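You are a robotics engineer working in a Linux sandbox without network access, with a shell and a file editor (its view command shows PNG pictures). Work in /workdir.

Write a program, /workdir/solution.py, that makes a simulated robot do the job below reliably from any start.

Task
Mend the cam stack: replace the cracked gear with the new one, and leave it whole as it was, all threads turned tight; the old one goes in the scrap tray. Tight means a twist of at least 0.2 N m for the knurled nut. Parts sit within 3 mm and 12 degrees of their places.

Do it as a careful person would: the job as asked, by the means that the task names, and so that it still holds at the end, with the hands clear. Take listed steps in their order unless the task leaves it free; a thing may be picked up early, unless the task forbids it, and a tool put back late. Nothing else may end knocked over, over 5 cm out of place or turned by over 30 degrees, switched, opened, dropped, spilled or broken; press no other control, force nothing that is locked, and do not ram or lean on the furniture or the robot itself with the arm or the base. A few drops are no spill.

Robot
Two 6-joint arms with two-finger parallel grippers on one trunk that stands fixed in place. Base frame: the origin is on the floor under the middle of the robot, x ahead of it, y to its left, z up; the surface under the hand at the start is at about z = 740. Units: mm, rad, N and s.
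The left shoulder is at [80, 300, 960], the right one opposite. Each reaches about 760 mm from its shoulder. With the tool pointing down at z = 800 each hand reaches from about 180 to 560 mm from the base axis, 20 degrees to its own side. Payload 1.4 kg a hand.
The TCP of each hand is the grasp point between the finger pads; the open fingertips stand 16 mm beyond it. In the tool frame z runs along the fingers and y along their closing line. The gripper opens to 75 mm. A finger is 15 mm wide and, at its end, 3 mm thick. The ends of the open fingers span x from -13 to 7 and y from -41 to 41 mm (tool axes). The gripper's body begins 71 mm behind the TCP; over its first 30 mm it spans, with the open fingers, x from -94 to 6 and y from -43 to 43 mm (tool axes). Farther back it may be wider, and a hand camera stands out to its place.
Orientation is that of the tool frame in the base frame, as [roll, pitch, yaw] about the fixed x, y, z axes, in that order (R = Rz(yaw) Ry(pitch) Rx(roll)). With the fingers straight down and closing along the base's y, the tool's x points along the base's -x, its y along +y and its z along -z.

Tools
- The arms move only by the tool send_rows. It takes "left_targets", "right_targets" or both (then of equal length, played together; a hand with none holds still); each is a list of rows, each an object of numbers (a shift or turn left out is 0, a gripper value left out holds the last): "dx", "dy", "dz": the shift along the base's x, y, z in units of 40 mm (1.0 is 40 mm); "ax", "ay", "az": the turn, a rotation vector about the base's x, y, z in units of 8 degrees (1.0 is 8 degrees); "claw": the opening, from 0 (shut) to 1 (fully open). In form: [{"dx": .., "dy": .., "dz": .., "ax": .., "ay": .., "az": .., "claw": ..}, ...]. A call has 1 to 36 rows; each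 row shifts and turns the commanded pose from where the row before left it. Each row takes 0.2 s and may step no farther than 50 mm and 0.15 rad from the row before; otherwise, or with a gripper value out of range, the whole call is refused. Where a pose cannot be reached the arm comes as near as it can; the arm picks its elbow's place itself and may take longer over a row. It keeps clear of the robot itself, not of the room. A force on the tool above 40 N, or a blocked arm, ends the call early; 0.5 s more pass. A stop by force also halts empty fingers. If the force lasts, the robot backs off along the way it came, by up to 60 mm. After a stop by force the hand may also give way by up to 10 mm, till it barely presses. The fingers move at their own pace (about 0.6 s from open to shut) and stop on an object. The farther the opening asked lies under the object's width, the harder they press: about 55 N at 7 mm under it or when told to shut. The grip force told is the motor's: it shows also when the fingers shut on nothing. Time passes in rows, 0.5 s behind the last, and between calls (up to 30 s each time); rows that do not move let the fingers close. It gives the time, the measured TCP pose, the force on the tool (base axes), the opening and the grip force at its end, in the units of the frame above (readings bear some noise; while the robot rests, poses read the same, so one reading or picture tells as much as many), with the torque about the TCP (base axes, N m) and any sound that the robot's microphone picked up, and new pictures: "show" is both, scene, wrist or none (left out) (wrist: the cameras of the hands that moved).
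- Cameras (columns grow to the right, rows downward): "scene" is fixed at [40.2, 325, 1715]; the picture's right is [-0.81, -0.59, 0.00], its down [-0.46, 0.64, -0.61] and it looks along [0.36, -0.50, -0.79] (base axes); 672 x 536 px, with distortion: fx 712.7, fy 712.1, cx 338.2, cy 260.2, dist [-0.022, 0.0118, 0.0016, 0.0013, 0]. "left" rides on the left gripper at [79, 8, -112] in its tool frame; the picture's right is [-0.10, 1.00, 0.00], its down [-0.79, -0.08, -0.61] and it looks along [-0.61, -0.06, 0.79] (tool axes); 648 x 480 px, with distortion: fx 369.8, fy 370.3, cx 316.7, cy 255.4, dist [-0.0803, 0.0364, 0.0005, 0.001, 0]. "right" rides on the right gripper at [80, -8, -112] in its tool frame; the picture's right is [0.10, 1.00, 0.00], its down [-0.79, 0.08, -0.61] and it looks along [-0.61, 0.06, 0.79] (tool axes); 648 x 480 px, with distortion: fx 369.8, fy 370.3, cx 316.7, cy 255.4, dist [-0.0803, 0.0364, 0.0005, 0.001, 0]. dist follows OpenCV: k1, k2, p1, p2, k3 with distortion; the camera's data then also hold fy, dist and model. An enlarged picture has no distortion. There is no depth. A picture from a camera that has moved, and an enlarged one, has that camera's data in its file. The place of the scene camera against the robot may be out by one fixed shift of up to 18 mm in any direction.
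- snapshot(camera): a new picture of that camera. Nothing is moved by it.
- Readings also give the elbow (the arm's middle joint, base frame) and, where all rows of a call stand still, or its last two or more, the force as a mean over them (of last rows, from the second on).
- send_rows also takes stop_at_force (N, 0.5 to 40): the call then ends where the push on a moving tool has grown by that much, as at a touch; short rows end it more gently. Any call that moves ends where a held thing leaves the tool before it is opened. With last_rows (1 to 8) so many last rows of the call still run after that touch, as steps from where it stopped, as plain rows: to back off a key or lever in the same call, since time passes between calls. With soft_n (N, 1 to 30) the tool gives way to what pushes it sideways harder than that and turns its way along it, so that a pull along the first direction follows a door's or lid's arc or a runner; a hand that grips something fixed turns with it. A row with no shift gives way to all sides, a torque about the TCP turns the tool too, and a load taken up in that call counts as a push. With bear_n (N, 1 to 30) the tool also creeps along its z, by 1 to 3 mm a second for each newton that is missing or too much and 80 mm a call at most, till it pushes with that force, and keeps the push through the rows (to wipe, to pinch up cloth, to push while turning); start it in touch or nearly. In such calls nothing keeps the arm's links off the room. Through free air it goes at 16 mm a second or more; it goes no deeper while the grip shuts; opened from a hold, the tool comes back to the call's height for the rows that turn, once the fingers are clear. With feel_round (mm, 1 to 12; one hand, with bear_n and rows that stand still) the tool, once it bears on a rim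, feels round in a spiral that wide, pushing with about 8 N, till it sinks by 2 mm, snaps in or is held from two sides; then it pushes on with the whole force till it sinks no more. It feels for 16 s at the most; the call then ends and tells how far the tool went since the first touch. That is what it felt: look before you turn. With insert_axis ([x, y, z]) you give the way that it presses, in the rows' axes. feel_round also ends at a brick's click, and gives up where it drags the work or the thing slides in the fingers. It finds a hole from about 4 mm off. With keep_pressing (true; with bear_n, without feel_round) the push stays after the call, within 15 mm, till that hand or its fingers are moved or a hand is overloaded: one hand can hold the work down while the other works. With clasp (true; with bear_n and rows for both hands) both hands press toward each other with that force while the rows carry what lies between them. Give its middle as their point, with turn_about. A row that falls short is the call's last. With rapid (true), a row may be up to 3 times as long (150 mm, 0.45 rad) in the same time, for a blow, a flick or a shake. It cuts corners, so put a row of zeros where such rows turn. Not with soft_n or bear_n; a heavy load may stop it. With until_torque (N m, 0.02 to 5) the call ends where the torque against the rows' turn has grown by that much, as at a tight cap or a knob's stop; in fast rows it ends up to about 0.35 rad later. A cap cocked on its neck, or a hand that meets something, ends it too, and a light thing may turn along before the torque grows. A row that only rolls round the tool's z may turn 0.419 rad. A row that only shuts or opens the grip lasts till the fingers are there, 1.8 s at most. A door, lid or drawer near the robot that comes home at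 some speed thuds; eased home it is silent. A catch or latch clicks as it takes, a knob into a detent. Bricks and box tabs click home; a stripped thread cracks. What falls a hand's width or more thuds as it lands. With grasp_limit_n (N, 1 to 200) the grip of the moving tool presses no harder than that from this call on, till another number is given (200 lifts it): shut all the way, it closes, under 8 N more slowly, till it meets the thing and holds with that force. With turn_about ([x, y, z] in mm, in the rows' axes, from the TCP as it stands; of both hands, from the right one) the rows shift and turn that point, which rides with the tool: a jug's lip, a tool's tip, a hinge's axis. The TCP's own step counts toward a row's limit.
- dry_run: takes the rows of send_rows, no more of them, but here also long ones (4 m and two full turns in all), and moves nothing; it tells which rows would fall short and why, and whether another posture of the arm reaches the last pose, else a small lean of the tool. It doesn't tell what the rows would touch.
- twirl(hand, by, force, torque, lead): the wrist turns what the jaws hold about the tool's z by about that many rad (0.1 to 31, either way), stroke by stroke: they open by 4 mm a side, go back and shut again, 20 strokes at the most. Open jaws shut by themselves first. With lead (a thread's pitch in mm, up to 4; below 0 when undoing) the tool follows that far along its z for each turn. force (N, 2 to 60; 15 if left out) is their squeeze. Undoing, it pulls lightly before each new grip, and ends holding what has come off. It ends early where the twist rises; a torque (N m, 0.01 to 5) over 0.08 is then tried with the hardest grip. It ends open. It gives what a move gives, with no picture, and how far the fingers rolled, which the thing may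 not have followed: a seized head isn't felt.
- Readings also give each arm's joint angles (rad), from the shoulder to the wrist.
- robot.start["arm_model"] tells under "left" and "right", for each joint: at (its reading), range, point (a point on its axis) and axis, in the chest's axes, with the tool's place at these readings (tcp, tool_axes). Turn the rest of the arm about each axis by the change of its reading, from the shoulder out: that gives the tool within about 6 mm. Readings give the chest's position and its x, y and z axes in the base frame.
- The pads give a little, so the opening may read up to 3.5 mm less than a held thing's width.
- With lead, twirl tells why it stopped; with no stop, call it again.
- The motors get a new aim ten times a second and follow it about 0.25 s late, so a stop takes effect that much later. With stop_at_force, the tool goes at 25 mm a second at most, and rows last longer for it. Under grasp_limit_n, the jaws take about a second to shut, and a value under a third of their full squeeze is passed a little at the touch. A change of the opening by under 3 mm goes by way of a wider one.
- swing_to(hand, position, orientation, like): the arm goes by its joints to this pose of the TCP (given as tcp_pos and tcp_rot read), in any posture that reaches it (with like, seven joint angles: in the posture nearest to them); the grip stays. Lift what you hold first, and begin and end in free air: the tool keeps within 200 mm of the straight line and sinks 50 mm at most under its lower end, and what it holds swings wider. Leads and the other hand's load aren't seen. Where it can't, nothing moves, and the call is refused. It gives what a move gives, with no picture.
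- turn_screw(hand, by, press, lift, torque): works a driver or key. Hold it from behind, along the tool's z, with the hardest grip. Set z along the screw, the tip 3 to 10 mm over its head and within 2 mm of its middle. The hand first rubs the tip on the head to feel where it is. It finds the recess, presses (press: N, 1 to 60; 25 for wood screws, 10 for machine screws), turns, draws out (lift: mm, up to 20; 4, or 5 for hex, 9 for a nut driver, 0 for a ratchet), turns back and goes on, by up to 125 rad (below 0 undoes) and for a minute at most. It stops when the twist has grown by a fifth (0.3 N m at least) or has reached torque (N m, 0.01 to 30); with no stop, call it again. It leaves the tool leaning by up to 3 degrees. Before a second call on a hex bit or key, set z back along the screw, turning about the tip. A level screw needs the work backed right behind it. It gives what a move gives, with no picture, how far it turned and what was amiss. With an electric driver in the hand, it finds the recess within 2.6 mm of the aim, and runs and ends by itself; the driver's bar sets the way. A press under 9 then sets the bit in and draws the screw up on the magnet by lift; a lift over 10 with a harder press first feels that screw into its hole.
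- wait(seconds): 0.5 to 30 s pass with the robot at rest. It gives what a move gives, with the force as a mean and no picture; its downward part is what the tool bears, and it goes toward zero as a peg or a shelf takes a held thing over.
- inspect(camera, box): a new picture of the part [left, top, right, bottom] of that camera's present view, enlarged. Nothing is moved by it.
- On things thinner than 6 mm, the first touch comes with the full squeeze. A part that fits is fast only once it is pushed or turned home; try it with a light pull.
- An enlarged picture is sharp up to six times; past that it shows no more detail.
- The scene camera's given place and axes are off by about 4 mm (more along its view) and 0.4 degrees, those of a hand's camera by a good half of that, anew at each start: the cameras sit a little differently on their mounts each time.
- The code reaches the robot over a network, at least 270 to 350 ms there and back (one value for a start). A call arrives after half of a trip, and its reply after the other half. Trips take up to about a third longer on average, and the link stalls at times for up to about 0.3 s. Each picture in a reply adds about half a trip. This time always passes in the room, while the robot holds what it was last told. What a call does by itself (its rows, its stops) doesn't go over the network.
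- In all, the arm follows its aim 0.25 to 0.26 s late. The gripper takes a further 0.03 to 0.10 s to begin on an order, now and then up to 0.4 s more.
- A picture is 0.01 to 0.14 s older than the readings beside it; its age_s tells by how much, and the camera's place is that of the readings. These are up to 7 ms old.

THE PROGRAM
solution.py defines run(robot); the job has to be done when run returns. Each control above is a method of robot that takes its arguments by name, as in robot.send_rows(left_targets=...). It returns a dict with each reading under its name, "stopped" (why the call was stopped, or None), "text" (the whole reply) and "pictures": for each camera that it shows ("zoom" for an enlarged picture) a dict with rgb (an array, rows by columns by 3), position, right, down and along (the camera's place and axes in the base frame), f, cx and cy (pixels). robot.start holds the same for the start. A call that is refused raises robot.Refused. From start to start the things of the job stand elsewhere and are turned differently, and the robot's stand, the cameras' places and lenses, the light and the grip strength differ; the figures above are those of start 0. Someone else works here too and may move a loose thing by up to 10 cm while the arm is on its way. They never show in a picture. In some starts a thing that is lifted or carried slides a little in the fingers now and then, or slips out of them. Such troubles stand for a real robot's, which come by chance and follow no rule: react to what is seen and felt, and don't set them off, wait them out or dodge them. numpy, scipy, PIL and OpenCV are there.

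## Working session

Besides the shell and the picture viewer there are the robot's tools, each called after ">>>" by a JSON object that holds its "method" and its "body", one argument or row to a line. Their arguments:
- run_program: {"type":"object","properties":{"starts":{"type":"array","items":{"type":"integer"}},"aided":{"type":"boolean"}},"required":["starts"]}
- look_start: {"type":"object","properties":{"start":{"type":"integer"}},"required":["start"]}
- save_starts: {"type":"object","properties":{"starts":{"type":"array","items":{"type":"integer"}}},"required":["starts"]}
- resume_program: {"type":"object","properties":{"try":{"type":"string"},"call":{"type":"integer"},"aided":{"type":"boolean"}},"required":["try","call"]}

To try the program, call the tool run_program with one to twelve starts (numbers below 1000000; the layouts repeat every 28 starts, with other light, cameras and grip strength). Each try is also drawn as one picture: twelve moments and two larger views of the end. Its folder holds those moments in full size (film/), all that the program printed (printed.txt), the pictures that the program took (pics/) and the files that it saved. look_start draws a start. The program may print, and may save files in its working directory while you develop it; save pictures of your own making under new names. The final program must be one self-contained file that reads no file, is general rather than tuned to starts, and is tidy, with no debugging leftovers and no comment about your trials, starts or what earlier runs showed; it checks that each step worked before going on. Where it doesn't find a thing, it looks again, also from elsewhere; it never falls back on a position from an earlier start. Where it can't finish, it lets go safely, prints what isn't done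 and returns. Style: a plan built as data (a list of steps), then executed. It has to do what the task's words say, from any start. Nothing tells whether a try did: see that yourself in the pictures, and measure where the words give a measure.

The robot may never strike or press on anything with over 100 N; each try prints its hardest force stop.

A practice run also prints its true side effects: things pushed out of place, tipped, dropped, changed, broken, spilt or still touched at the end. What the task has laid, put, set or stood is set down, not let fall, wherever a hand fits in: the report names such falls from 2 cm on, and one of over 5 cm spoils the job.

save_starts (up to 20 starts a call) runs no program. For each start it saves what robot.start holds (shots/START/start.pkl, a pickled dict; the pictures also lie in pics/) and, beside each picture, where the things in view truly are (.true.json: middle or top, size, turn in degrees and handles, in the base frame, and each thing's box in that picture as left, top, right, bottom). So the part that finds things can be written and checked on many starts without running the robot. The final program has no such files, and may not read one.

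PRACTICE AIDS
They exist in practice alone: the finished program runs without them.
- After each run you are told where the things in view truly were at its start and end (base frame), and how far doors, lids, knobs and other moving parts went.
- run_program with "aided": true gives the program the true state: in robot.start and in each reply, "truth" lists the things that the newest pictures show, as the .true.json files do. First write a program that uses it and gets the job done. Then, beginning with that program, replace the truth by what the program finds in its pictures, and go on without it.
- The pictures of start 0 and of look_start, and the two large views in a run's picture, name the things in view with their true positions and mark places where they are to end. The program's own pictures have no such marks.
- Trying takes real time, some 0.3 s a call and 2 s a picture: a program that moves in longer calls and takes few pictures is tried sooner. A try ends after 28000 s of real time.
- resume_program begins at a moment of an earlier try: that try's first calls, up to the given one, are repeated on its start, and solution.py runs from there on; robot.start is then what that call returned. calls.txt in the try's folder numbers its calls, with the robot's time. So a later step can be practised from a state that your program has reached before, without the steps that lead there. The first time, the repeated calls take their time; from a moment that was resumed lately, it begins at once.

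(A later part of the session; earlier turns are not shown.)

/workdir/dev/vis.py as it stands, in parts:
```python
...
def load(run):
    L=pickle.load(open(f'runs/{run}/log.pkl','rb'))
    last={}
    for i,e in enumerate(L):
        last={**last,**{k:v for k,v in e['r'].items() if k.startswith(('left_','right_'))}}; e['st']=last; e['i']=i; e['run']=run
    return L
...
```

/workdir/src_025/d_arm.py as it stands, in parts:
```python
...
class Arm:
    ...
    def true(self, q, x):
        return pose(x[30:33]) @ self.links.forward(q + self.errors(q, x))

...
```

```bash
cd /workdir && ls runs | awk -F_ '{print $1}' | uniq -c | tail -14; ls runs | tail -12; for r in runs/02[6-9]*; do echo "## $r"; grep -av "^ " $r/out.txt | cut -c1-420; done
```

```text
      4 016
      4 017
     12 018
      1 019
      1 020
      1 021
     12 022
      1 023
      1 024
     12 025
      6 026
      6 027
      1 028
      1 029
026_start2
026_start3
026_start4
026_start5
027_start0
027_start1
027_start2
027_start3
027_start4
027_start5
028_start84
029_start84
## runs/026_start0
START -90 -90 -90 -90
RAMP 1 0.9 -0.08/0 -0.08/0 -0.12/1 -0.12/2 -0.10/3 -0.11/4 -0.15/5 -0.09/6 | -84 -90 -90 -90 h 35.9
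VARIANT 1
STOP stopped in row 9 (right hand): the torque grew by the amount asked; the commanded pose is now the measured one -0.11 -52 -100 -99 -100
RAMP -1 0.35 -0.03/0 0.03/0 0.09/-1 0.13/-1 0.15/-2 0.11/-3 0.12/-4 0.09/-5 0.11/-6 0.11/-7 0.14/-8 0.12/-9 0.09/-10 0.16/-11 0.14/-12 0.11/-13 0.13/-14 0.16/-15 0.14/-16 0.14/-17 0.13/-18 0.16/-19 0.14/-20 | -72 -107 -102 -102 h 39.2
RAMP 1 0.9 -0.05/0 -0.09/1 -0.17/2 -0.11/3 -0.11/4 | -68 -106 -101 -101 h 33.6
RAMP -1 0.25 0.04/-1 0.12/-1 0.11/-2 0.14/-3 0.16/-4 0.13/-4 0.16/-5 0.15/-7 0.11/-8 0.11/-9 0.11/-10 0.17/-11 0.13/-12 0.16/-13 0.14/-13 0.15/-15 0.15/-15 0.15/-17 0.15/-17 0.15/-18 0.11/-19 0.15/-20 0.15/-21 0.14/-22 0.18/-23 0.14/-24 0.18/-25 0.16/-26 0.18/-27 0.18/-28 0.15/-29 0.09/-30 | -98 -116 -104 -104 h 1.6
RAMP 1 0.9 -0.05/0 -0.08/1 -0.09/2 -0.14/3 -0.14/4 | -94 -114 -103 -103 h 34.1
RAMP -1 0.45 0.01/0 0.11/-1 0.12/-1 0.15/-2 0.15/-3 0.13/-4 0.18/-5 0.13/-6 0.12/-7 0.13/-8 0.14/-9 0.20/-10 0.17/-11 0.11/-12 0.14/-13 0.14/-14 0.16/-15 0.15/-16 0.15/-17 0.17/-18 0.13/-19 0.18/-20 0.19/-21 0.16/-22 0.14/-23 0.15/-24 0.15/-25 0.14/-26 0.20/-27 0.14/-28 0.18/-29 0.15/-30 | -124 -124 -104 -104 h 0.2
RAMP 1 0.9 -0.02/1 -0.10/1 -0.10/2 -0.10/3 -0.14/4 | -120 -122 -103 -103 h 34.0
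RAMP -1 0.6 0.05/0 0.08/-1 0.14/-1 0.13/-2 0.12/-3 0.14/-4 0.12/-5 0.15/-6 0.11/-7 0.12/-8 0.16/-9 0.17/-10 0.11/-11 0.20/-12 0.16/-13 0.17/-14 0.19/-15 0.17/-16 0.14/-17 0.19/-18 0.17/-19 0.18/-20 0.14/-21 0.13/-22 0.16/-23 0.14/-24 0.19/-25 0.16/-26 0.16/-27 0.14/-28 0.16/-29 0.15/-30 | -150 -132 -104 -104 h 0.3
RAMP 1 0.9 -0.05/0 -0.10/1 -0.10/2 -0.10/2 -0.10/3 -0.11/4 | -145 -130 -103 -103 h 35.0
RAMP -1 1.2 0.09/0 0.11/0 0.13/-1 0.13/-2 0.21/-3 0.14/-4 0.16/-5 0.13/-6 0.16/-7 0.15/-8 0.17/-9 0.13/-10 0.16/-11 0.18/-12 0.18/-13 0.16/-14 0.12/-14 0.17/-15 0.17/-16 0.16/-17 0.20/-19 0.12/-19 0.19/-20 0.12/-22 0.17/-22 0.16/-23 0.17/-24 0.15/-25 0.13/-27 0.15/-28 0.19/-28 0.15/-29 0.19/-30 | -175 -142 -104 -104 h -0.5
RAMP 1 0.9 -0.06/0 -0.10/1 -0.05/1 -0.11/2 -0.11/3 -0.11/4 | -170 -140 -103 -103 h 35.5
END t 354 wall 926
## runs/026_start1
START -90 -90 -90 -90
RAMP 1 0.9 -0.11/0 -0.10/1 -0.13/1 -0.12/2 -0.12/3 -0.12/4 -0.15/5 -0.14/6 | -84 -90 -90 -90 h 36.0
VARIANT 1
STOP stopped in row 10 (right hand): the torque grew by the amount asked; the commanded pose is now the measured one -0.07 -63 -98 -99 -99
RAMP -1 0.35 0.01/0 0.09/0 0.08/-1 0.13/-1 0.12/-2 0.10/-3 0.09/-4 0.10/-5 0.14/-6 0.08/-7 0.18/-8 0.14/-9 0.14/-10 0.09/-11 0.15/-12 0.16/-13 0.14/-14 0.15/-15 0.12/-16 0.10/-17 0.12/-18 0.17/-19 0.11/-20 | -83 -105 -102 -101 h 28.3
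RAMP 1 0.9 -0.10/0 -0.09/1 -0.14/2 -0.13/2 -0.12/3 -0.14/4 | -79 -103 -100 -100 h 34.9
RAMP -1 0.25 0.05/0 0.09/-1 0.11/-1 0.13/-2 0.13/-3 0.14/-4 0.15/-5 0.15/-6 0.17/-7 0.16/-8 0.15/-9 0.12/-10 0.14/-11 0.14/-12 0.13/-13 0.14/-14 0.13/-15 0.12/-16 0.16/-17 0.13/-18 0.15/-19 0.12/-19 0.15/-21 0.11/-21 0.11/-22 0.12/-23 0.14/-24 0.10/-25 0.14/-26 0.17/-27 0.14/-28 0.18/-29 0.17/-30 | -108 -114 -104 -104 h -0.6
RAMP 1 0.9 -0.06/0 -0.08/1 -0.13/2 -0.11/3 -0.15/3 -0.11/5 | -103 -112 -102 -103 h 35.4
RAMP -1 0.45 0.01/0 0.08/-1 0.06/-2 0.17/-3 0.11/-3 0.19/-4 0.13/-5 0.15/-6 0.17/-7 0.17/-8 0.14/-10 0.08/-11 0.11/-11 0.17/-12 0.16/-13 0.15/-14 0.13/-15 0.12/-16 0.15/-17 0.21/-18 0.09/-19 0.16/-20 0.18/-21 0.17/-22 0.14/-23 0.16/-24 0.16/-25 0.15/-26 0.18/-27 0.18/-28 0.19/-29 0.20/-29 0.19/-31 | -134 -122 -105 -104 h -0.6
RAMP 1 0.9 -0.07/1 -0.08/1 -0.10/2 -0.13/3 -0.17/4 | -130 -120 -103 -103 h 34.3
RAMP -1 0.6 0.08/0 0.12/0 0.10/-1 0.19/-2 0.14/-3 0.13/-4 0.15/-5 0.13/-6 0.09/-7 0.15/-8 0.16/-9 0.14/-10 0.15/-11 0.16/-12 0.13/-13 0.19/-14 0.15/-15 0.17/-16 0.15/-17 0.18/-18 0.15/-19 0.14/-20 0.18/-21 0.16/-22 0.13/-23 0.18/-24 0.12/-25 0.14/-25 0.17/-27 0.18/-28 0.17/-29 0.12/-30 | -160 -132 -104 -104 h 0.7
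RAMP 1 0.9 -0.06/1 -0.09/1 -0.12/2 -0.15/3 -0.13/4 | -156 -129 -103 -103 h 33.8
RAMP -1 1.2 0.05/0 0.06/0 0.11/-1 0.11/-2 0.13/-3 0.13/-4 0.17/-5 0.14/-6 0.12/-7 0.15/-8 0.16/-9 0.17/-10 0.19/-11 0.13/-12 0.14/-13 0.15/-14 0.14/-15 0.18/-16 0.17/-17 0.14/-18 0.17/-19 0.15/-20 0.14/-21 0.12/-22 0.13/-23 0.19/-24 0.20/-25 0.16/-26 0.15/-27 0.17/-28 0.14/-29 0.10/-30 | 174 -141 -104 -104 h 0.5
RAMP 1 0.9 0.00/0 -0.16/1 -0.10/2 -0.09/3 -0.08/4 | 178 -139 -103 -103 h 34.4
END t 371 wall 936
## runs/026_start2
START -90 -90 -90 -90
RAMP 1 0.9 -0.06/0 -0.11/1 -0.10/1 -0.10/2 -0.12/3 -0.08/4 -0.12/6 | -84 -90 -90 -90 h 35.2
VARIANT 0
RAMP -1 0.25 0.09/0 0.11/-1 0.14/-2 0.15/-3 0.12/-4 0.18/-5 0.18/-6 0.14/-7 0.17/-8 0.13/-9 0.18/-10 0.12/-11 0.18/-12 0.13/-13 0.21/-14 0.16/-15 0.23/-15 0.16/-16 0.12/-17 0.16/-18 0.14/-20 0.16/-21 0.15/-22 0.12/-22 0.17/-23 0.18/-24 0.16/-25 0.16/-27 0.12/-28 0.12/-28 0.15/-29 0.20/-30 | -114 -91 -91 -91 h -0.5
RAMP 1 0.9 -0.05/0 -0.09/0 -0.11/1 -0.16/2 -0.14/3 -0.15/4 | -110 -90 -90 -90 h 34.7
RAMP -1 0.45 0.05/0 0.11/0 0.14/-1 0.16/-2 0.19/-3 0.17/-4 0.20/-5 0.20/-5 0.19/-6 0.18/-8 0.14/-9 0.16/-10 0.15/-10 0.16/-11 0.14/-12 0.14/-13 0.22/-14 0.19/-15 0.14/-16 0.18/-17 0.18/-18 0.20/-19 0.21/-20 0.18/-21 0.21/-22 0.18/-23 0.13/-24 0.20/-25 0.16/-26 0.15/-27 0.16/-28 0.17/-29 0.19/-30 | -140 -92 -91 -91 h -1.0
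RAMP 1 0.9 -0.10/0 -0.07/0 -0.09/1 -0.09/2 -0.12/3 -0.07/4 | -136 -91 -90 -90 h 34.6
RAMP -1 0.6 0.08/0 0.13/-1 0.08/-1 0.16/-2 0.13/-3 0.20/-4 0.15/-5 0.13/-6 0.16/-7 0.18/-8 0.19/-9 0.20/-10 0.18/-11 0.16/-12 0.19/-13 0.16/-14 0.11/-15 0.11/-16 0.18/-17 0.17/-18 0.17/-18 0.17/-19 0.18/-20 0.16/-21 0.22/-22 0.13/-23 0.22/-24 0.18/-25 0.19/-26 0.31/-27 0.20/-28 0.27/-29 0.37/-29 0.46/-29 0.53/-29 0.56/-29 0.58/-29 0.48/-29 0.45/-29 0.52/-29 0.47/-29 0.51/-29 0.56/-29 0.58/-29 0.57/-29 | -165 -92 -91 
RAMP 1 0.9 -0.06/0 -0.09/1 -0.10/2 -0.11/2 -0.13/3 -0.18/4 | -161 -92 -90 -90 h 34.5
RAMP -1 1.2 0.06/0 0.13/0 0.19/-1 0.17/-2 0.12/-3 0.14/-4 0.30/-4 0.46/-4 0.53/-4 0.57/-4 0.63/-4 0.61/-4 0.64/-4 0.67/-4 0.71/-4 0.73/-4 0.73/-4 0.77/-4 0.78/-4 0.79/-4 0.73/-4 0.70/-4 0.69/-4 0.57/-4 0.63/-4 0.52/-4 0.55/-4 0.55/-4 0.57/-4 0.61/-4 0.62/-4 0.67/-4 0.66/-4 0.66/-4 0.70/-4 0.69/-4 0.66/-4 0.65/-4 0.64/-4 0.60/-4 0.68/-4 0.68/-4 0.65/-4 0.71/-4 0.71/-4 | -165 -92 -90 -90 h -9.7
RAMP 1 0.9 -0.07/0 -0.12/1 -0.10/2 -0.17/3 -0.25/3 -0.17/5 | -160 -91 -90 -90 h 34.6
END t 328 wall 964
## runs/026_start3
START -90 -90 -90 -90
RAMP 1 0.9 -0.05/0 -0.07/1 -0.15/2 -0.12/2 -0.09/3 -0.10/4 -0.11/5 -0.12/6 | -84 -90 -90 -90 h 36.1
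VARIANT 1
STOP stopped in row 9 (right hand): the torque grew by the amount asked; the commanded pose is now the measured one -0.13 -50 -97 -98 -98
RAMP -1 0.35 0.05/0 0.07/-1 0.09/-2 0.13/-2 0.13/-3 0.16/-4 0.11/-5 0.12/-6 0.15/-7 0.13/-8 0.13/-9 0.13/-10 0.17/-11 0.11/-12 0.10/-13 0.11/-14 0.14/-15 0.17/-15 0.12/-16 0.16/-18 0.10/-18 0.14/-20 | -70 -104 -101 -101 h 40.8
RAMP 1 0.9 -0.08/0 -0.06/1 -0.14/2 -0.11/3 -0.11/4 | -66 -102 -100 -100 h 33.8
RAMP -1 0.25 0.08/0 0.12/-1 0.12/-1 0.13/-2 0.16/-3 0.11/-4 0.12/-6 0.12/-6 0.12/-7 0.11/-8 0.13/-9 0.11/-10 0.12/-11 0.10/-12 0.15/-13 0.14/-14 0.11/-15 0.17/-17 0.10/-17 0.12/-18 0.13/-19 0.15/-20 0.14/-21 0.15/-22 0.20/-23 0.14/-24 0.12/-25 0.12/-26 0.14/-27 0.16/-28 0.13/-29 0.12/-31 | -97 -114 -104 -104 h -0.5
RAMP 1 0.9 -0.05/1 -0.10/1 -0.10/2 -0.11/3 -0.11/4 | -93 -112 -103 -103 h 33.8
RAMP -1 0.45 0.07/0 0.11/-1 0.12/-2 0.17/-3 0.10/-3 0.16/-4 0.15/-5 0.15/-7 0.15/-7 0.11/-8 0.14/-9 0.11/-10 0.14/-11 0.15/-12 0.09/-13 0.13/-14 0.13/-15 0.15/-16 0.16/-17 0.16/-18 0.17/-19 0.21/-20 0.16/-21 0.16/-22 0.18/-23 0.16/-24 0.16/-25 0.13/-26 0.15/-27 0.14/-28 0.15/-29 0.17/-30 | -123 -121 -104 -104 h 0.0
RAMP 1 0.9 -0.10/0 -0.11/1 -0.09/2 -0.09/3 -0.11/4 | -119 -119 -103 -103 h 34.3
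RAMP -1 0.6 0.11/0 0.09/-1 0.09/-2 0.15/-3 0.11/-3 0.12/-4 0.13/-5 0.17/-6 0.17/-7 0.17/-8 0.14/-9 0.15/-10 0.17/-11 0.13/-12 0.12/-13 0.15/-14 0.15/-14 0.18/-15 0.14/-16 0.14/-17 0.16/-18 0.16/-20 0.15/-21 0.14/-22 0.14/-22 0.11/-23 0.17/-24 0.18/-25 0.14/-26 0.14/-27 0.16/-28 0.15/-29 0.16/-30 | -149 -130 -104 -104 h -1.0
RAMP 1 0.9 -0.01/0 -0.08/1 -0.11/2 -0.10/2 -0.13/4 | -145 -128 -103 -103 h 34.2
RAMP -1 1.2 0.01/0 0.10/-1 0.07/-2 0.10/-2 0.15/-3 0.15/-4 0.17/-5 0.13/-6 0.12/-7 0.16/-8 0.15/-9 0.12/-10 0.15/-11 0.15/-12 0.17/-13 0.20/-14 0.18/-15 0.16/-15 0.17/-17 0.15/-17 0.17/-18 0.14/-19 0.12/-20 0.15/-22 0.13/-23 0.17/-24 0.12/-24 0.17/-25 0.14/-26 0.15/-27 0.13/-28 0.18/-29 0.15/-30 | -175 -140 -104 -104 h -0.8
RAMP 1 0.9 -0.07/0 -0.08/1 -0.11/2 -0.11/2 -0.11/3 -0.14/4 | -171 -137 -103 -103 h 35.2
END t 360 wall 963
## runs/026_start4
START -90 -90 -90 -90
RAMP 1 0.9 -0.05/0 -0.08/1 -0.09/1 -0.11/2 -0.18/3 -0.12/4 -0.08/5 -0.10/6 | -84 -90 -90 -90 h 36.3
VARIANT 0
RAMP -1 0.25 0.08/0 0.11/0 0.12/-1 0.14/-2 0.16/-3 0.13/-4 0.17/-5 0.13/-6 0.19/-7 0.14/-8 0.13/-9 0.11/-10 0.16/-11 0.12/-12 0.15/-13 0.15/-14 0.16/-15 0.17/-16 0.21/-17 0.14/-18 0.19/-19 0.10/-20 0.15/-21 0.17/-22 0.14/-23 0.13/-24 0.12/-25 0.16/-25 0.04/-26 0.16/-27 0.17/-28 0.18/-29 0.11/-30 | -114 -91 -91 -91 h -0.8
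RAMP 1 0.9 -0.01/0 -0.12/0 -0.11/1 -0.14/2 -0.17/3 -0.14/4 | -110 -90 -90 -90 h 34.4
RAMP -1 0.45 0.08/0 0.11/-1 0.14/-1 0.14/-2 0.21/-3 0.15/-4 0.17/-5 0.20/-6 0.20/-7 0.12/-8 0.13/-9 0.14/-10 0.13/-11 0.18/-12 0.15/-13 0.16/-14 0.18/-14 0.20/-16 0.15/-17 0.18/-17 0.22/-18 0.18/-19 0.21/-20 0.20/-21 0.20/-22 0.15/-23 0.21/-24 0.13/-25 0.14/-26 0.19/-26 0.18/-27 0.21/-28 0.18/-29 0.12/-30 | -140 -92 -91 -91 h -2.2
RAMP 1 0.9 -0.04/0 -0.05/1 -0.09/1 -0.10/2 -0.11/3 -0.17/4 | -136 -91 -90 -90 h 35.0
RAMP -1 0.6 0.08/0 0.11/0 0.13/-1 0.14/-2 0.19/-3 0.17/-4 0.15/-5 0.19/-6 0.18/-7 0.17/-8 0.15/-8 0.16/-9 0.23/-10 0.19/-11 0.19/-12 0.20/-14 0.16/-14 0.18/-15 0.17/-17 0.16/-17 0.15/-18 0.15/-19 0.17/-20 0.23/-21 0.17/-22 0.21/-23 0.16/-24 0.22/-25 0.22/-26 0.21/-27 0.21/-28 0.22/-29 0.44/-29 0.54/-29 0.56/-29 0.55/-29 0.54/-29 0.48/-29 0.56/-29 0.50/-29 0.55/-29 0.57/-29 0.59/-29 0.61/-29 | -165 -92 -91 -91 h -9.7
RAMP 1 0.9 -0.07/0 -0.10/1 -0.13/2 -0.15/2 -0.13/3 -0.16/4 | -161 -92 -90 -90 h 34.5
RAMP -1 1.2 0.04/0 0.10/0 0.13/0 0.14/-1 0.17/-2 0.16/-3 0.29/-4 0.40/-4 0.41/-4 0.45/-4 0.44/-4 0.53/-4 0.47/-4 0.43/-4 0.47/-4 0.53/-4 0.59/-4 0.62/-4 0.51/-4 0.52/-4 0.51/-4 0.52/-4 0.41/-4 0.41/-4 0.41/-4 0.38/-4 0.44/-4 0.48/-4 0.50/-4 0.51/-4 0.45/-4 0.62/-4 0.62/-4 0.62/-4 0.61/-4 0.56/-4 0.54/-4 0.52/-4 0.56/-4 0.52/-4 0.59/-4 0.63/-4 0.60/-4 0.58/-4 0.59/-4 | -165 -92 -90 -90 h -10.3
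RAMP 1 0.9 -0.02/0 -0.12/1 -0.14/1 -0.15/2 -0.18/3 -0.13/4 | -161 -91 -90 -90 h 34.6
END t 350 wall 1057
## runs/026_start5
START -90 -90 -90 -90
RAMP 1 0.9 -0.07/0 -0.08/1 -0.08/1 -0.12/2 -0.11/3 -0.09/4 -0.13/5 -0.14/6 | -84 -90 -90 -90 h 36.2
VARIANT 1
STOP stopped in row 8 (right hand): the torque grew by the amount asked; the commanded pose is now the measured one -0.07 -47 -96 -98 -98
RAMP -1 0.35 0.01/0 0.12/-1 0.12/-1 0.13/-2 0.07/-3 0.11/-4 0.11/-5 0.18/-6 0.10/-7 0.13/-8 0.13/-9 0.11/-10 0.06/-11 0.09/-11 0.09/-13 0.13/-14 0.12/-15 0.15/-16 0.11/-16 0.11/-17 0.12/-18 0.14/-19 0.12/-20 | -67 -103 -101 -100 h 43.4
RAMP 1 0.9 -0.06/0 -0.07/1 -0.09/1 -0.10/2 -0.10/3 -0.11/4 | -63 -101 -99 -99 h 34.4
RAMP -1 0.25 0.06/0 0.09/0 0.08/-1 0.15/-2 0.16/-3 0.10/-4 0.14/-5 0.12/-6 0.11/-7 0.11/-8 0.12/-9 0.17/-10 0.13/-11 0.05/-12 0.12/-13 0.13/-14 0.10/-15 0.12/-16 0.16/-17 0.13/-18 0.11/-19 0.13/-20 0.14/-21 0.15/-22 0.16/-23 0.17/-23 0.14/-25 0.15/-26 0.14/-26 0.12/-27 0.16/-28 0.13/-29 0.12/-30 | -93 -112 -104 -103 h -0.9
RAMP 1 0.9 -0.06/1 -0.12/1 -0.05/2 -0.13/3 -0.09/4 | -90 -111 -103 -103 h 33.8
RAMP -1 0.45 0.06/0 0.09/-1 0.14/-1 0.15/-2 0.06/-3 0.13/-4 0.10/-5 0.12/-6 0.14/-7 0.11/-8 0.11/-9 0.16/-10 0.13/-11 0.12/-12 0.12/-13 0.11/-14 0.14/-15 0.14/-16 0.16/-17 0.20/-18 0.15/-19 0.15/-20 0.16/-21 0.14/-22 0.16/-23 0.16/-24 0.17/-25 0.16/-26 0.16/-27 0.12/-28 0.14/-29 0.15/-30 | -120 -121 -104 -104 h 0.1
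RAMP 1 0.9 -0.09/0 -0.05/1 -0.11/1 -0.09/3 -0.13/3 -0.13/4 | -116 -118 -103 -103 h 35.5
RAMP -1 0.6 0.04/-1 0.08/-1 0.10/-2 0.15/-3 0.12/-4 0.13/-5 0.17/-6 0.13/-7 0.16/-8 0.12/-9 0.13/-9 0.16/-10 0.12/-11 0.14/-12 0.16/-13 0.14/-14 0.16/-15 0.17/-16 0.17/-17 0.16/-18 0.12/-19 0.15/-20 0.10/-21 0.17/-22 0.16/-23 0.16/-24 0.10/-25 0.12/-26 0.13/-27 0.09/-28 0.15/-29 0.15/-30 | -145 -128 -104 -104 h -0.1
RAMP 1 0.9 -0.04/1 -0.05/1 -0.11/2 -0.11/3 -0.09/4 | -141 -126 -103 -103 h 34.3
RAMP -1 1.2 0.03/-1 0.11/-1 0.09/-2 0.12/-3 0.17/-4 0.13/-5 0.14/-5 0.17/-6 0.11/-7 0.15/-8 0.17/-9 0.15/-10 0.17/-11 0.14/-12 0.18/-13 0.14/-14 0.22/-15 0.15/-16 0.17/-17 0.16/-18 0.15/-19 0.17/-20 0.16/-21 0.16/-22 0.14/-23 0.13/-24 0.14/-25 0.16/-26 0.14/-27 0.13/-28 0.13/-29 0.18/-30 | -171 -138 -104 -104 h 0.6
RAMP 1 0.9 -0.05/1 -0.08/1 -0.08/2 -0.12/3 -0.10/4 | -167 -136 -103 -103 h 34.1
END t 379 wall 982
## runs/027_start0
VARIANT 0
GRIP dz -6 tip z 864.8
RAMP -1 0.45 0.11/-2 0.13/-4 0.18/-7 0.21/-10 .. 0.24/-65 0.26/-68 0.28/-71 0.27/-74 0.54/-75 | -165 -92 -91 -91 h 23.4 Fz 1
GRIP dz 6 tip z 864.0
RAMP -1 0.45 0.39/0 0.36/0 0.50/0 | -165 -92 -91 -91 h 94.9 Fz -1
GRIP dz 0 tip z 865.7
RAMP -1 0.45 0.45/0 0.48/0 | -165 -91 -91 -91 h 97.5 Fz -0
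END t 94 wall 226
## runs/027_start1
VARIANT 0
GRIP dz -6 tip z 862.8
RAMP -1 0.45 0.14/-1 0.12/-4 0.25/-7 0.22/-10 .. 0.24/-65 0.25/-68 0.27/-71 0.25/-74 0.50/-75 | -165 -92 -91 -91 h 23.5 Fz 2
GRIP dz 6 tip z 865.1
RAMP -1 0.45 0.35/0 0.46/0 | -165 -92 -91 -91 h 97.4 Fz -4
GRIP dz 0 tip z 866.1
RAMP -1 0.45 0.32/0 0.49/0 | -165 -91 -91 -91 h 97.6 Fz 1
END t 100 wall 236
## runs/027_start2
VARIANT 1
TIGHT 55 -136 -105 -105 -105 -95 -94 -93 -91 xyz 0,0,864 0,0,853 0,-1,845 0,-1,835
GRIP dz 0 tip z 864.1
RAMP -1 0.45 0.37/-1 0.60/-1 | 55 -136 -105 -105 h 98.8 Fz 0
GRIP dz 6 tip z 864.6
RAMP -1 0.45 0.36/-1 0.59/-1 | 55 -136 -104 -104 h 99.0 Fz -2
GRIP dz 0 tip z 863.3
RAMP 1 0.9 -0.12/1 -0.16/3 -0.21/7 -0.21/9 | 65 -132 -102 -102 h 9.9 Fz 0
GRIP dz 0 tip z 864.4
RAMP -1 0.45 0.14/-1 0.22/-4 0.22/-6 0.25/-9 0.60/-11 | 55 -136 -104 -104 h 89.6 Fz -0
END t 482 wall 808
## runs/027_start3
VARIANT 1
TIGHT 74 -142 -109 -101 -101 -90 -89 -89 -89 xyz 0,0,864 0,0,853 0,-2,845 0,0,835
GRIP dz 0 tip z 864.5
RAMP -1 0.45 0.50/0 | 74 -142 -108 -101 h 99.9 Fz -0
GRIP dz 6 tip z 865.1
RAMP -1 0.45 0.29/0 0.53/0 | 74 -141 -107 -101 h 98.4 Fz -2
GRIP dz 0 tip z 863.2
RAMP 1 0.9 -0.08/2 -0.19/4 -0.21/7 -0.18/10 | 84 -134 -102 -99 h 10.1 Fz 0
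GRIP dz 0 tip z 863.8
RAMP -1 0.45 0.17/-1 0.20/-3 0.24/-6 0.32/-9 0.54/-10 | 74 -141 -106 -100 h 89.4 Fz -1
END t 484 wall 834
## runs/027_start4
VARIANT 2
TIGHT 62 -135 -105 -105 -105 -95 -94 -92 -91 xyz 0,0,864 0,0,853 0,-1,845 0,-1,835
GRIP dz 0 tip z 864.0
RAMP -1 0.45 0.41/0 0.53/0 | 62 -134 -104 -104 h 98.0 Fz 0
GRIP dz 6 tip z 863.4
RAMP -1 0.45 0.38/0 0.52/0 | 62 -133 -103 -103 h 98.6 Fz -1
GRIP dz 0 tip z 865.6
RAMP 1 0.9 -0.14/2 -0.21/4 -0.22/7 -0.26/10 | 72 -128 -101 -101 h 9.7 Fz 0
GRIP dz 0 tip z 863.5
RAMP -1 0.45 0.12/-2 0.25/-4 0.26/-7 0.22/-10 0.49/-11 | 62 -133 -103 -103 h 89.6 Fz -0
END t 492 wall 850
## runs/027_start5
VARIANT 2
TIGHT 43 -134 -105 -105 -105 -94 -93 -92 -91 xyz 0,0,864 0,0,853 0,-1,845 0,-1,835
GRIP dz 0 tip z 864.7
RAMP -1 0.45 0.32/0 0.53/0 | 43 -134 -105 -105 h 97.8 Fz 0
GRIP dz 6 tip z 865.3
RAMP -1 0.45 0.43/0 0.53/0 | 43 -134 -104 -104 h 98.7 Fz 0
GRIP dz 0 tip z 865.0
RAMP 1 0.9 -0.11/2 -0.18/4 -0.21/7 -0.20/10 | 53 -129 -102 -102 h 10.0 Fz 2
GRIP dz 0 tip z 864.9
RAMP -1 0.45 0.13/-1 0.23/-3 0.23/-6 0.23/-9 0.56/-10 | 43 -134 -104 -104 h 89.9 Fz -0
END t 530 wall 869
## runs/028_start84
=== 23 probe  call 0 t 780 wall 870
TIGHT -103 -72 -90 -90 -89 -89 -90 -90 -90 xyz 0,0,865 0,0,854 0,0,845 0,1,835
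RAMP 1 0.9 -0.15/0 -0.21/0 -0.33/0 -0.35/1 -0.39/2 -0.43/2 -0.43/3 | -100 -71 -89 -89 -89 h 64.8
RAMP -1 0.45 -0.24/1 -0.07/1 -0.01/1 0.20/1 0.23/1 0.36/0 0.44/0 0.46/0 | -100 -71 -89 -89 -89 h 63.6
CAM
RAMP 1 0.4 -0.07/1 -0.02/1 -0.07/2 | -100 -69 -87 -87 -87 h -32.1
RAMP -1 0.4 -0.01/0 0.00/0 0.05/-1 0.07/-1 0.05/-2 0.04/-3 | -100 -73 -90 -90 -90 h -35.8
NUT
RAMP -1 0.45 0.07/0 0.15/0 0.31/0 0.42/0 0.42/-1 0.46/-1 | -101 -73 -91 -91 -90 h 59.1
RAMP 1 0.9 -0.10/0 -0.17/0 -0.32/1 -0.31/1 -0.40/2 -0.29/3 | -98 -72 -90 -90 -90 h 65.2
RAMP -1 1.2 -0.15/0 -0.01/1 0.03/1 0.17/0 0.30/0 0.07/-2 0.13/-2 0.08/-3 0.09/-4 0.08/-5 0.04/-6 0.08/-8 0.08/-8 0.07/-9 0.10/-10 0.05/-11 0.12/-12 | -110 -79 -95 -93 -91 h 52.3
END t 1035 wall 1340
## runs/029_start84
=== 23 probe  call 0 t 780 wall 2
NEAR 866.0 -95 -72 -90 -90 -89
TURNED -60 -72 -90 -90 -89
RAMP -1 0.42 0.02/-1 0.09/-4 0.00/-6 0.02/-8 0.08/-9 0.09/-12 0.05/-14 0.04/-16 0.04/-18 0.00/-19 0.02/-22 0.07/-24 0.02/-25 0.01/-27 0.07/-29 0.04/-31 0.07/-33 0.07/-35 0.03/-37 0.05/-39 0.07/-41 0.06/-43 0.13/-45 0.32/-45 0.50/-46 | -106 -72 -90 -90 -89 h 54.4
FORCE D
RAMP 1 0.9 -0.18/0 -0.36/1 -0.53/2 -0.56/3 -0.54/4 -0.48/4 -0.47/5 -0.60/6 -0.52/7 -0.55/8 -0.62/10 -0.53/11 -0.44/13 -0.15/17 -0.09/20 -0.18/22 -0.10/24 -0.08/26 -0.10/28 -0.06/30 | -76 -58 -78 -85 -87 h 98.8
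RAMP -1 0.42 0.05/0 0.03/-2 0.06/-4 0.09/-6 0.09/-7 0.10/-10 0.11/-11 0.05/-13 0.14/-15 0.09/-17 0.06/-19 0.10/-21 0.08/-23 0.13/-25 0.05/-27 0.07/-29 0.15/-31 0.13/-33 0.06/-35 0.11/-37 0.11/-39 0.12/-41 0.15/-42 0.14/-44 0.14/-46 0.14/-48 0.13/-50 0.11/-52 0.15/-54 0.11/-56 0.15/-58 0.12/-60 | -136 -87 -100 -100 -93 h 37.8
DEEP
RAMP -1 1.0 0.13/-2 0.14/-4 0.18/-6 0.15/-8 0.17/-10 0.15/-12 0.05/-13 0.18/-16 0.16/-17 0.15/-20 0.12/-22 0.17/-23 0.14/-25 | -161 -96 -105 -105 -94 h 11.8
BACK
TURNED -62 -10 -83 -83 -94
TURNED -60 -17 -90 -90 -94
RAMP -1 0.42 0.05/-1 0.08/-3 0.08/-5 0.09/-7 0.07/-9 0.07/-10 0.09/-13 0.08/-15 0.04/-17 0.12/-18 0.08/-21 0.13/-22 0.12/-24 0.09/-26 0.14/-28 0.12/-30 0.11/-32 0.11/-34 0.10/-36 0.16/-38 0.13/-40 0.10/-42 0.17/-44 0.15/-46 0.12/-48 0.13/-50 0.08/-52 0.11/-54 0.12/-56 0.14/-58 0.14/-59 0.14/-62 0.19/-64 0.15/-66 0.16/-68 0.15/-70 | -130 -39 -105 -105 -101 h 30.2
END t 1143 wall 854
```

```bash
cd /workdir && python3 - <<'E'
import json,glob
d=json.load(open(sorted(glob.glob('shots/0/pics/*scene*.true.json'))[0]))
for t in (d if isinstance(d,list) else d.get('things',d)):
    print(t)
E
ls runs/025_start84 | grep -v "^i0"
```

```text
{'name': 'new gear', 'centre': [368.0, -72.0, 748.0], 'size': [52.0, 52.0, 16.0], 'yaw': 138.0, 'tilt': 0, 'foot_top_z': [740.0, 756.0], 'box': [298, 358, 332, 391]}
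{'name': 'pattern cam', 'centre': [464.0, -130.0, 795.0], 'size': [47.0, 48.0, 10.0], 'yaw': -90.0, 'tilt': 0, 'foot_top_z': [790.0, 800.0], 'box': [273, 297, 304, 315]}
{'name': 'pattern cam', 'centre': [464.0, -131.0, 805.0], 'size': [45.0, 46.0, 10.0], 'yaw': -90.0, 'tilt': 0, 'foot_top_z': [800.0, 810.0], 'box': [273, 299, 302, 311]}
{'name': 'pattern cam', 'centre': [464.0, -130.0, 815.0], 'size': [43.0, 43.0, 10.0], 'yaw': -90.0, 'tilt': 0, 'foot_top_z': [810.0, 820.0], 'box': [272, 289, 303, 308]}
{'name': 'pattern cam', 'centre': [464.0, -130.0, 825.0], 'size': [48.0, 48.0, 10.0], 'yaw': -90.0, 'tilt': 0, 'foot_top_z': [820.0, 830.0], 'box': [273, 290, 303, 304]}
{'name': 'pattern cam', 'centre': [464.0, -130.0, 835.0], 'size': [48.0, 43.0, 10.0], 'yaw': -90.0, 'tilt': 0, 'foot_top_z': [830.0, 840.0], 'box': [274, 288, 302, 299]}
{'name': 'pattern cam', 'centre': [464.0, -131.0, 845.0], 'size': [46.0, 48.0, 10.0], 'yaw': -90.0, 'tilt': 0, 'foot_top_z': [840.0, 850.0], 'box': [271, 270, 302, 297]}
{'name': 'pressure plate', 'centre': [464.0, -130.0, 854.0], 'size': [34.0, 34.0, 8.0], 'yaw': -90.0, 'tilt': 0, 'foot_top_z': [850.0, 858.0], 'box': [275, 273, 298, 290]}
{'name': 'knurled nut', 'centre': [464.0, -130.0, 865.0], 'size': [26.0, 26.0, 15.0], 'yaw': -90.0, 'tilt': 0, 'foot_top_z': [857.0, 872.0], 'box': [277, 265, 295, 284]}
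{'name': 'cracked gear', 'centre': [464.0, -130.0, 782.0], 'size': [52.0, 52.0, 16.0], 'yaw': -90.0, 'tilt': 0, 'foot_top_z': [774.0, 790.0], 'box': [272, 297, 306, 321]}
{'name': 'scrap', 'top': [488.0, 38.0, 744.0], 'size': [104.0, 84.0], 'yaw': -65.0}
{'name': 'top end bell', 'centre': [449.0, 250.0, 764.0], 'size': [108.0, 105.0, 49.0], 'yaw': -90.0, 'tilt': 0, 'foot_top_z': [740.0, 789.0]}
{'name': 'thick washer', 'centre': [419.0, 143.0, 744.0], 'size': [18.0, 18.0, 8.0], 'yaw': -90.0, 'tilt': 0, 'foot_top_z': [740.0, 748.0], 'box': [188, 458, 201, 472]}
{'name': 'thick washer', 'centre': [474.0, 143.0, 744.0], 'size': [18.0, 18.0, 8.0], 'yaw': -90.0, 'tilt': 0, 'foot_top_z': [740.0, 748.0], 'box': [160, 437, 174, 450]}
{'name': 'thumb nut', 'centre': [549.0, 310.0, 747.0], 'size': [26.0, 26.0, 15.0], 'yaw': -90.0, 'tilt': 0, 'foot_top_z': [740.0, 755.0]}
{'name': 'thumb nut', 'centre': [549.0, 250.0, 747.0], 'size': [26.0, 26.0, 15.0], 'yaw': -90.0, 'tilt': 0, 'foot_top_z': [740.0, 755.0]}
calls.txt
film
film.png
log.pkl
out.txt
pics
printed.txt
solution.py
state.txt
```

```bash
cd /workdir && sed -n '/^STATE/,$p' runs/026_start0/solution.py | cut -c1-200; cat > tmp/q1.py <<'E'
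import pickle,sys,numpy as np
def show(run, lo=0, hi=99999):
    L=pickle.load(open(f'/workdir/runs/{run}/log.pkl','rb'))
    last=None
    for i,e in enumerate(L):
        if not lo<=i<=hi: continue
        t=e['r'].get('truth') or []
        n=[x for x in t if x['name']=='knurled nut']; p=[x for x in t if x['name']=='pressure plate']
        if n:
            n=n[0]; p=p[0] if p else {}
            s=(n['yaw'],n['centre'][2],n['foot_top_z'],n['size'][2],n['tilt'],p.get('centre'),p.get('foot_top_z'),p.get('tilt'))
            k=s[1:]
            if k!=last: print(i,e['name'],s,p.get('yaw'))
            last=k
if __name__=='__main__': show(sys.argv[1],*map(int,sys.argv[2:]))
E
for r in 026_start0 026_start1 026_start2 027_start0; do echo $r; python3 tmp/q1.py $r; done
```

```text
STATE=None
def _yaws():
    return _tr().split(' xyz')[0].split()[:4]
def ramp(job, sign, limit, moved=5, steps=25, size=1.0):
    arm = job.arm; y0 = float(_yaws()[0]); out = []
    for k in range(steps):
        T = arm.true(arm.links.inverse(arm.aim), arm.x)
        with contextlib.redirect_stdout(io.StringIO()):
            arm.send([arm.reading(flat(0, 0, 0, sign * size) @ T)])
        y = float(_yaws()[0]); out.append('%.2f/%d%s' % (arm.twist, wrap(y - y0), LOG[-1]['r'].get('heard', '')))
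        if abs(arm.twist) > limit or abs(wrap(y - y0)) >= moved: break
    print('RAMP', sign, limit, ' '.join(out), '|', *_yaws(), 'h %.1f' % heading_of(arm.tool()))
def regrip(job, h=30):
    job.close_on_nut(h, 8, HARDEST)
def _run(robot):
    job = Job(robot); job.make_room(); job.survey(); arm = job.arm
    regrip(job); print('START', *_yaws())
    ramp(job, 1, 0.9, 6)
    v = int(robot.start['right_tcp_pos'][0] * 10 + robot.start['right_tcp_pos'][1] * 10) % 2
    print('VARIANT', v)
    if v:
        job.stroke(heading_of(arm.tool()), 130, 8, 0); regrip(job, 120)
        print('STOP', job.stroke(120, -60, 8, 0, until_torque=0.2), '%.2f' % arm.twist, *_yaws())
        ramp(job, -1, 0.35, 20); regrip(job); ramp(job, 1, 0.9, 4)
    for limit in (0.25, 0.45, 0.6, 1.2):
        regrip(job); ramp(job, -1, limit, 30, 45); regrip(job); ramp(job, 1, 0.9, 4)
    arm.send([41]); job.withdraw()
026_start0
0 start (-90.0, 865.0, [857.0, 872.0], 15.0, 0, [464.0, -130.0, 854.0], [850.0, 858.0], 0) -90.0
21 send_rows (-90.0, 865.0, [857.0, 872.0], 15.0, 0, [464.0, -130.0, 853.0], [849.0, 857.0], 0) -90.0
30 send_rows (8.0, 865.0, [858.0, 873.0], 15.0, 0, [464.0, -130.0, 854.0], [850.0, 858.0], 0) -80.0
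35 send_rows (-52.0, 865.0, [857.0, 872.0], 15.0, 0, [464.0, -130.0, 854.0], [849.0, 858.0], 0) -100.0
36 send_rows (-52.0, 865.0, [857.0, 872.0], 15.0, 0, [464.0, -130.0, 854.0], [850.0, 858.0], 0) -100.0
42 send_rows (-56.0, 865.0, [857.0, 872.0], 15.0, 0, [464.0, -130.0, 854.0], [849.0, 858.0], 0) -102.0
59 send_rows (-72.0, 865.0, [857.0, 872.0], 15.0, 0, [464.0, -130.0, 854.0], [850.0, 858.0], 0) -107.0
62 send_rows (-72.0, 865.0, [857.0, 872.0], 15.0, 0, [464.0, -130.0, 854.0], [849.0, 858.0], 0) -107.0
68 send_rows (-68.0, 865.0, [857.0, 872.0], 15.0, 0, [464.0, -130.0, 854.0], [850.0, 858.0], 0) -106.0
70 send_rows (-68.0, 865.0, [857.0, 872.0], 15.0, 0, [464.0, -130.0, 854.0], [849.0, 858.0], 0) -106.0
82 send_rows (-79.0, 865.0, [857.0, 872.0], 15.0, 0, [464.0, -130.0, 853.0], [849.0, 858.0], 0) -110.0
95 send_rows (-91.0, 865.0, [857.0, 872.0], 15.0, 0, [464.0, -130.0, 853.0], [849.0, 857.0], 0) -114.0
103 send_rows (-98.0, 865.0, [857.0, 872.0], 15.0, 0, [464.0, -130.0, 854.0], [850.0, 858.0], 0) -116.0
106 send_rows (-98.0, 865.0, [857.0, 872.0], 15.0, 0, [464.0, -130.0, 853.0], [849.0, 857.0], 0) -116.0
112 send_rows (-94.0, 865.0, [857.0, 872.0], 15.0, 0, [464.0, -130.0, 854.0], [850.0, 858.0], 0) -114.0
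115 send_rows (-94.0, 865.0, [857.0, 872.0], 15.0, 0, [464.0, -130.0, 853.0], [849.0, 858.0], 0) -114.0
119 send_rows (-96.0, 865.0, [857.0, 872.0], 15.0, 0, [464.0, -130.0, 853.0], [849.0, 857.0], 0) -116.0
148 send_rows (-124.0, 865.0, [857.0, 872.0], 15.0, 0, [464.0, -130.0, 854.0], [850.0, 858.0], 0) -124.0
152 send_rows (-124.0, 865.0, [857.0, 872.0], 15.0, 0, [464.0, -130.0, 853.0], [849.0, 857.0], 0) -123.0
158 send_rows (-120.0, 865.0, [857.0, 872.0], 15.0, 0, [464.0, -130.0, 854.0], [850.0, 858.0], 0) -122.0
161 send_rows (-120.0, 865.0, [857.0, 872.0], 15.0, 0, [464.0, -130.0, 853.0], [849.0, 857.0], 0) -122.0
194 send_rows (-149.0, 865.0, [857.0, 872.0], 15.0, 0, [464.0, -130.0, 854.0], [849.0, 858.0], 0) -132.0
199 send_rows (-149.0, 865.0, [857.0, 872.0], 15.0, 0, [464.0, -130.0, 853.0], [849.0, 857.0], 0) -132.0
206 send_rows (-145.0, 865.0, [857.0, 872.0], 15.0, 0, [464.0, -130.0, 854.0], [850.0, 858.0], 0) -130.0
210 send_rows (-145.0, 865.0, [857.0, 872.0], 15.0, 0, [464.0, -130.0, 853.0], [849.0, 857.0], 0) -130.0
224 send_rows (-157.0, 864.0, [857.0, 872.0], 15.0, 0, [464.0, -130.0, 853.0], [849.0, 857.0], 0) -135.0
245 snapshot (-174.0, 864.0, [857.0, 872.0], 15.0, 0, [464.0, -130.0, 854.0], [849.0, 858.0], 0) -142.0
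250 send_rows (-174.0, 864.0, [857.0, 872.0], 15.0, 0, [464.0, -130.0, 853.0], [849.0, 857.0], 0) -142.0
257 send_rows (-170.0, 864.0, [857.0, 872.0], 15.0, 0, [464.0, -130.0, 854.0], [849.0, 858.0], 0) -140.0
026_start1
0 start (-90.0, 865.0, [857.0, 872.0], 15.0, 0, [464.0, -130.0, 854.0], [850.0, 858.0], 0) -90.0
20 send_rows (-90.0, 865.0, [857.0, 872.0], 15.0, 0, [464.0, -130.0, 853.0], [849.0, 857.0], 0) -90.0
29 send_rows (8.0, 865.0, [858.0, 873.0], 15.0, 0, [464.0, -130.0, 854.0], [850.0, 858.0], 0) -78.0
36 send_rows (-63.0, 865.0, [857.0, 872.0], 15.0, 0, [464.0, -130.0, 854.0], [849.0, 858.0], 0) -98.0
54 send_rows (-78.0, 865.0, [857.0, 872.0], 15.0, 0, [464.0, -130.0, 853.0], [849.0, 858.0], 0) -103.0
60 send_rows (-83.0, 865.0, [857.0, 872.0], 15.0, 0, [464.0, -130.0, 854.0], [850.0, 858.0], 0) -105.0
63 send_rows (-83.0, 865.0, [857.0, 872.0], 15.0, 0, [464.0, -130.0, 853.0], [849.0, 858.0], 0) -105.0
70 send_rows (-78.0, 865.0, [857.0, 872.0], 15.0, 0, [464.0, -130.0, 854.0], [850.0, 858.0], 0) -103.0
73 send_rows (-78.0, 865.0, [857.0, 872.0], 15.0, 0, [464.0, -130.0, 853.0], [849.0, 858.0], 0) -103.0
93 send_rows (-96.0, 865.0, [857.0, 872.0], 15.0, 0, [464.0, -130.0, 853.0], [849.0, 857.0], 0) -110.0
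107 send_rows (-108.0, 865.0, [857.0, 872.0], 15.0, 0, [464.0, -130.0, 854.0], [850.0, 858.0], 0) -114.0
110 send_rows (-108.0, 865.0, [857.0, 872.0], 15.0, 0, [464.0, -130.0, 853.0], [849.0, 857.0], 0) -114.0
117 send_rows (-103.0, 865.0, [857.0, 872.0], 15.0, 0, [464.0, -130.0, 854.0], [850.0, 858.0], 0) -112.0
120 send_rows (-103.0, 865.0, [857.0, 872.0], 15.0, 0, [464.0, -130.0, 853.0], [849.0, 857.0], 0) -112.0
154 send_rows (-134.0, 865.0, [857.0, 872.0], 15.0, 0, [464.0, -130.0, 854.0], [850.0, 858.0], 0) -122.0
157 send_rows (-134.0, 865.0, [857.0, 872.0], 15.0, 0, [464.0, -130.0, 853.0], [849.0, 857.0], 0) -122.0
163 send_rows (-130.0, 865.0, [857.0, 872.0], 15.0, 0, [464.0, -130.0, 854.0], [850.0, 858.0], 0) -120.0
166 send_rows (-130.0, 865.0, [857.0, 872.0], 15.0, 0, [464.0, -130.0, 853.0], [849.0, 857.0], 0) -120.0
195 send_rows (-157.0, 864.0, [857.0, 872.0], 15.0, 0, [464.0, -130.0, 853.0], [849.0, 857.0], 0) -131.0
199 send_rows (-160.0, 864.0, [857.0, 872.0], 15.0, 0, [464.0, -130.0, 854.0], [849.0, 858.0], 0) -132.0
204 send_rows (-160.0, 864.0, [857.0, 872.0], 15.0, 0, [464.0, -130.0, 853.0], [849.0, 857.0], 0) -131.0
210 send_rows (-156.0, 865.0, [857.0, 872.0], 15.0, 0, [464.0, -130.0, 854.0], [849.0, 858.0], 0) -129.0
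214 send_rows (-156.0, 864.0, [857.0, 872.0], 15.0, 0, [464.0, -130.0, 853.0], [849.0, 857.0], 0) -129.0
247 send_rows (174.0, 864.0, [857.0, 872.0], 15.0, 0, [464.0, -130.0, 853.0], [849.0, 858.0], 0) -141.0
250 send_rows (174.0, 864.0, [857.0, 872.0], 15.0, 0, [464.0, -130.0, 853.0], [849.0, 857.0], 0) -141.0
256 send_rows (176.0, 864.0, [857.0, 872.0], 15.0, 0, [464.0, -130.0, 853.0], [849.0, 858.0], 0) -139.0
026_start2
0 start (-90.0, 865.0, [857.0, 872.0], 15.0, 0, [464.0, -80.0, 854.0], [850.0, 858.0], 0) -90.0
20 send_rows (-90.0, 865.0, [857.0, 872.0], 15.0, 0, [464.0, -80.0, 853.0], [849.0, 857.0], 0) -90.0
28 send_rows (-84.0, 865.0, [857.0, 872.0], 15.0, 0, [464.0, -80.0, 854.0], [850.0, 858.0], 0) -90.0
32 send_rows (-84.0, 865.0, [857.0, 872.0], 15.0, 0, [464.0, -80.0, 853.0], [849.0, 857.0], 0) -90.0
65 send_rows (-114.0, 865.0, [857.0, 872.0], 15.0, 0, [464.0, -80.0, 854.0], [850.0, 858.0], 0) -91.0
68 send_rows (-114.0, 865.0, [857.0, 872.0], 15.0, 0, [464.0, -80.0, 853.0], [849.0, 857.0], 0) -91.0
75 send_rows (-110.0, 865.0, [857.0, 872.0], 15.0, 0, [464.0, -80.0, 854.0], [850.0, 858.0], 0) -90.0
80 send_rows (-110.0, 865.0, [857.0, 872.0], 15.0, 0, [464.0, -80.0, 853.0], [849.0, 857.0], 0) -90.0
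114 send_rows (-140.0, 865.0, [857.0, 872.0], 15.0, 0, [464.0, -80.0, 854.0], [850.0, 858.0], 0) -92.0
117 send_rows (-140.0, 865.0, [857.0, 872.0], 15.0, 0, [464.0, -80.0, 853.0], [849.0, 857.0], 0) -92.0
124 send_rows (-136.0, 865.0, [857.0, 872.0], 15.0, 0, [464.0, -80.0, 854.0], [850.0, 858.0], 0) -91.0
128 send_rows (-136.0, 865.0, [857.0, 872.0], 15.0, 0, [464.0, -80.0, 853.0], [849.0, 857.0], 0) -91.0
151 send_rows (-156.0, 864.0, [857.0, 872.0], 15.0, 0, [464.0, -80.0, 853.0], [849.0, 857.0], 0) -92.0
174 send_rows (-165.0, 864.0, [857.0, 872.0], 15.0, 0, [464.0, -80.0, 853.0], [849.0, 858.0], 0) -92.0
178 send_rows (-165.0, 864.0, [857.0, 872.0], 15.0, 0, [464.0, -80.0, 853.0], [849.0, 857.0], 0) -92.0
185 send_rows (-161.0, 864.0, [857.0, 872.0], 15.0, 0, [464.0, -80.0, 853.0], [849.0, 858.0], 0) -92.0
188 send_rows (-161.0, 864.0, [857.0, 872.0], 15.0, 0, [464.0, -80.0, 853.0], [849.0, 857.0], 0) -92.0
234 send_rows (-165.0, 864.0, [857.0, 872.0], 15.0, 0, [464.0, -80.0, 853.0], [849.0, 858.0], 0) -92.0
238 send_rows (-165.0, 864.0, [857.0, 872.0], 15.0, 0, [464.0, -80.0, 853.0], [849.0, 857.0], 0) -92.0
245 send_rows (-160.0, 864.0, [857.0, 872.0], 15.0, 0, [464.0, -80.0, 853.0], [849.0, 858.0], 0) -91.0
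027_start0
0 start (-90.0, 865.0, [857.0, 872.0], 15.0, 0, [464.0, -130.0, 854.0], [850.0, 858.0], 0) -90.0
21 send_rows (-90.0, 865.0, [857.0, 872.0], 15.0, 0, [464.0, -130.0, 853.0], [849.0, 857.0], 0) -90.0
46 send_rows (-158.0, 864.0, [857.0, 872.0], 15.0, 0, [464.0, -130.0, 853.0], [849.0, 857.0], 0) -92.0
50 send_rows (-165.0, 864.0, [857.0, 872.0], 15.0, 0, [464.0, -130.0, 854.0], [850.0, 858.0], 0) -92.0
53 send_rows (-165.0, 864.0, [857.0, 872.0], 15.0, 0, [464.0, -130.0, 853.0], [849.0, 857.0], 0) -92.0
58 send_rows (-165.0, 864.0, [857.0, 872.0], 15.0, 0, [464.0, -130.0, 853.0], [849.0, 858.0], 0) -91.0
60 send_rows (-165.0, 864.0, [857.0, 872.0], 15.0, 0, [464.0, -130.0, 853.0], [849.0, 857.0], 0) -91.0
63 send_rows (-165.0, 864.0, [857.0, 872.0], 15.0, 0, [464.0, -130.0, 853.0], [849.0, 858.0], 0) -91.0
```

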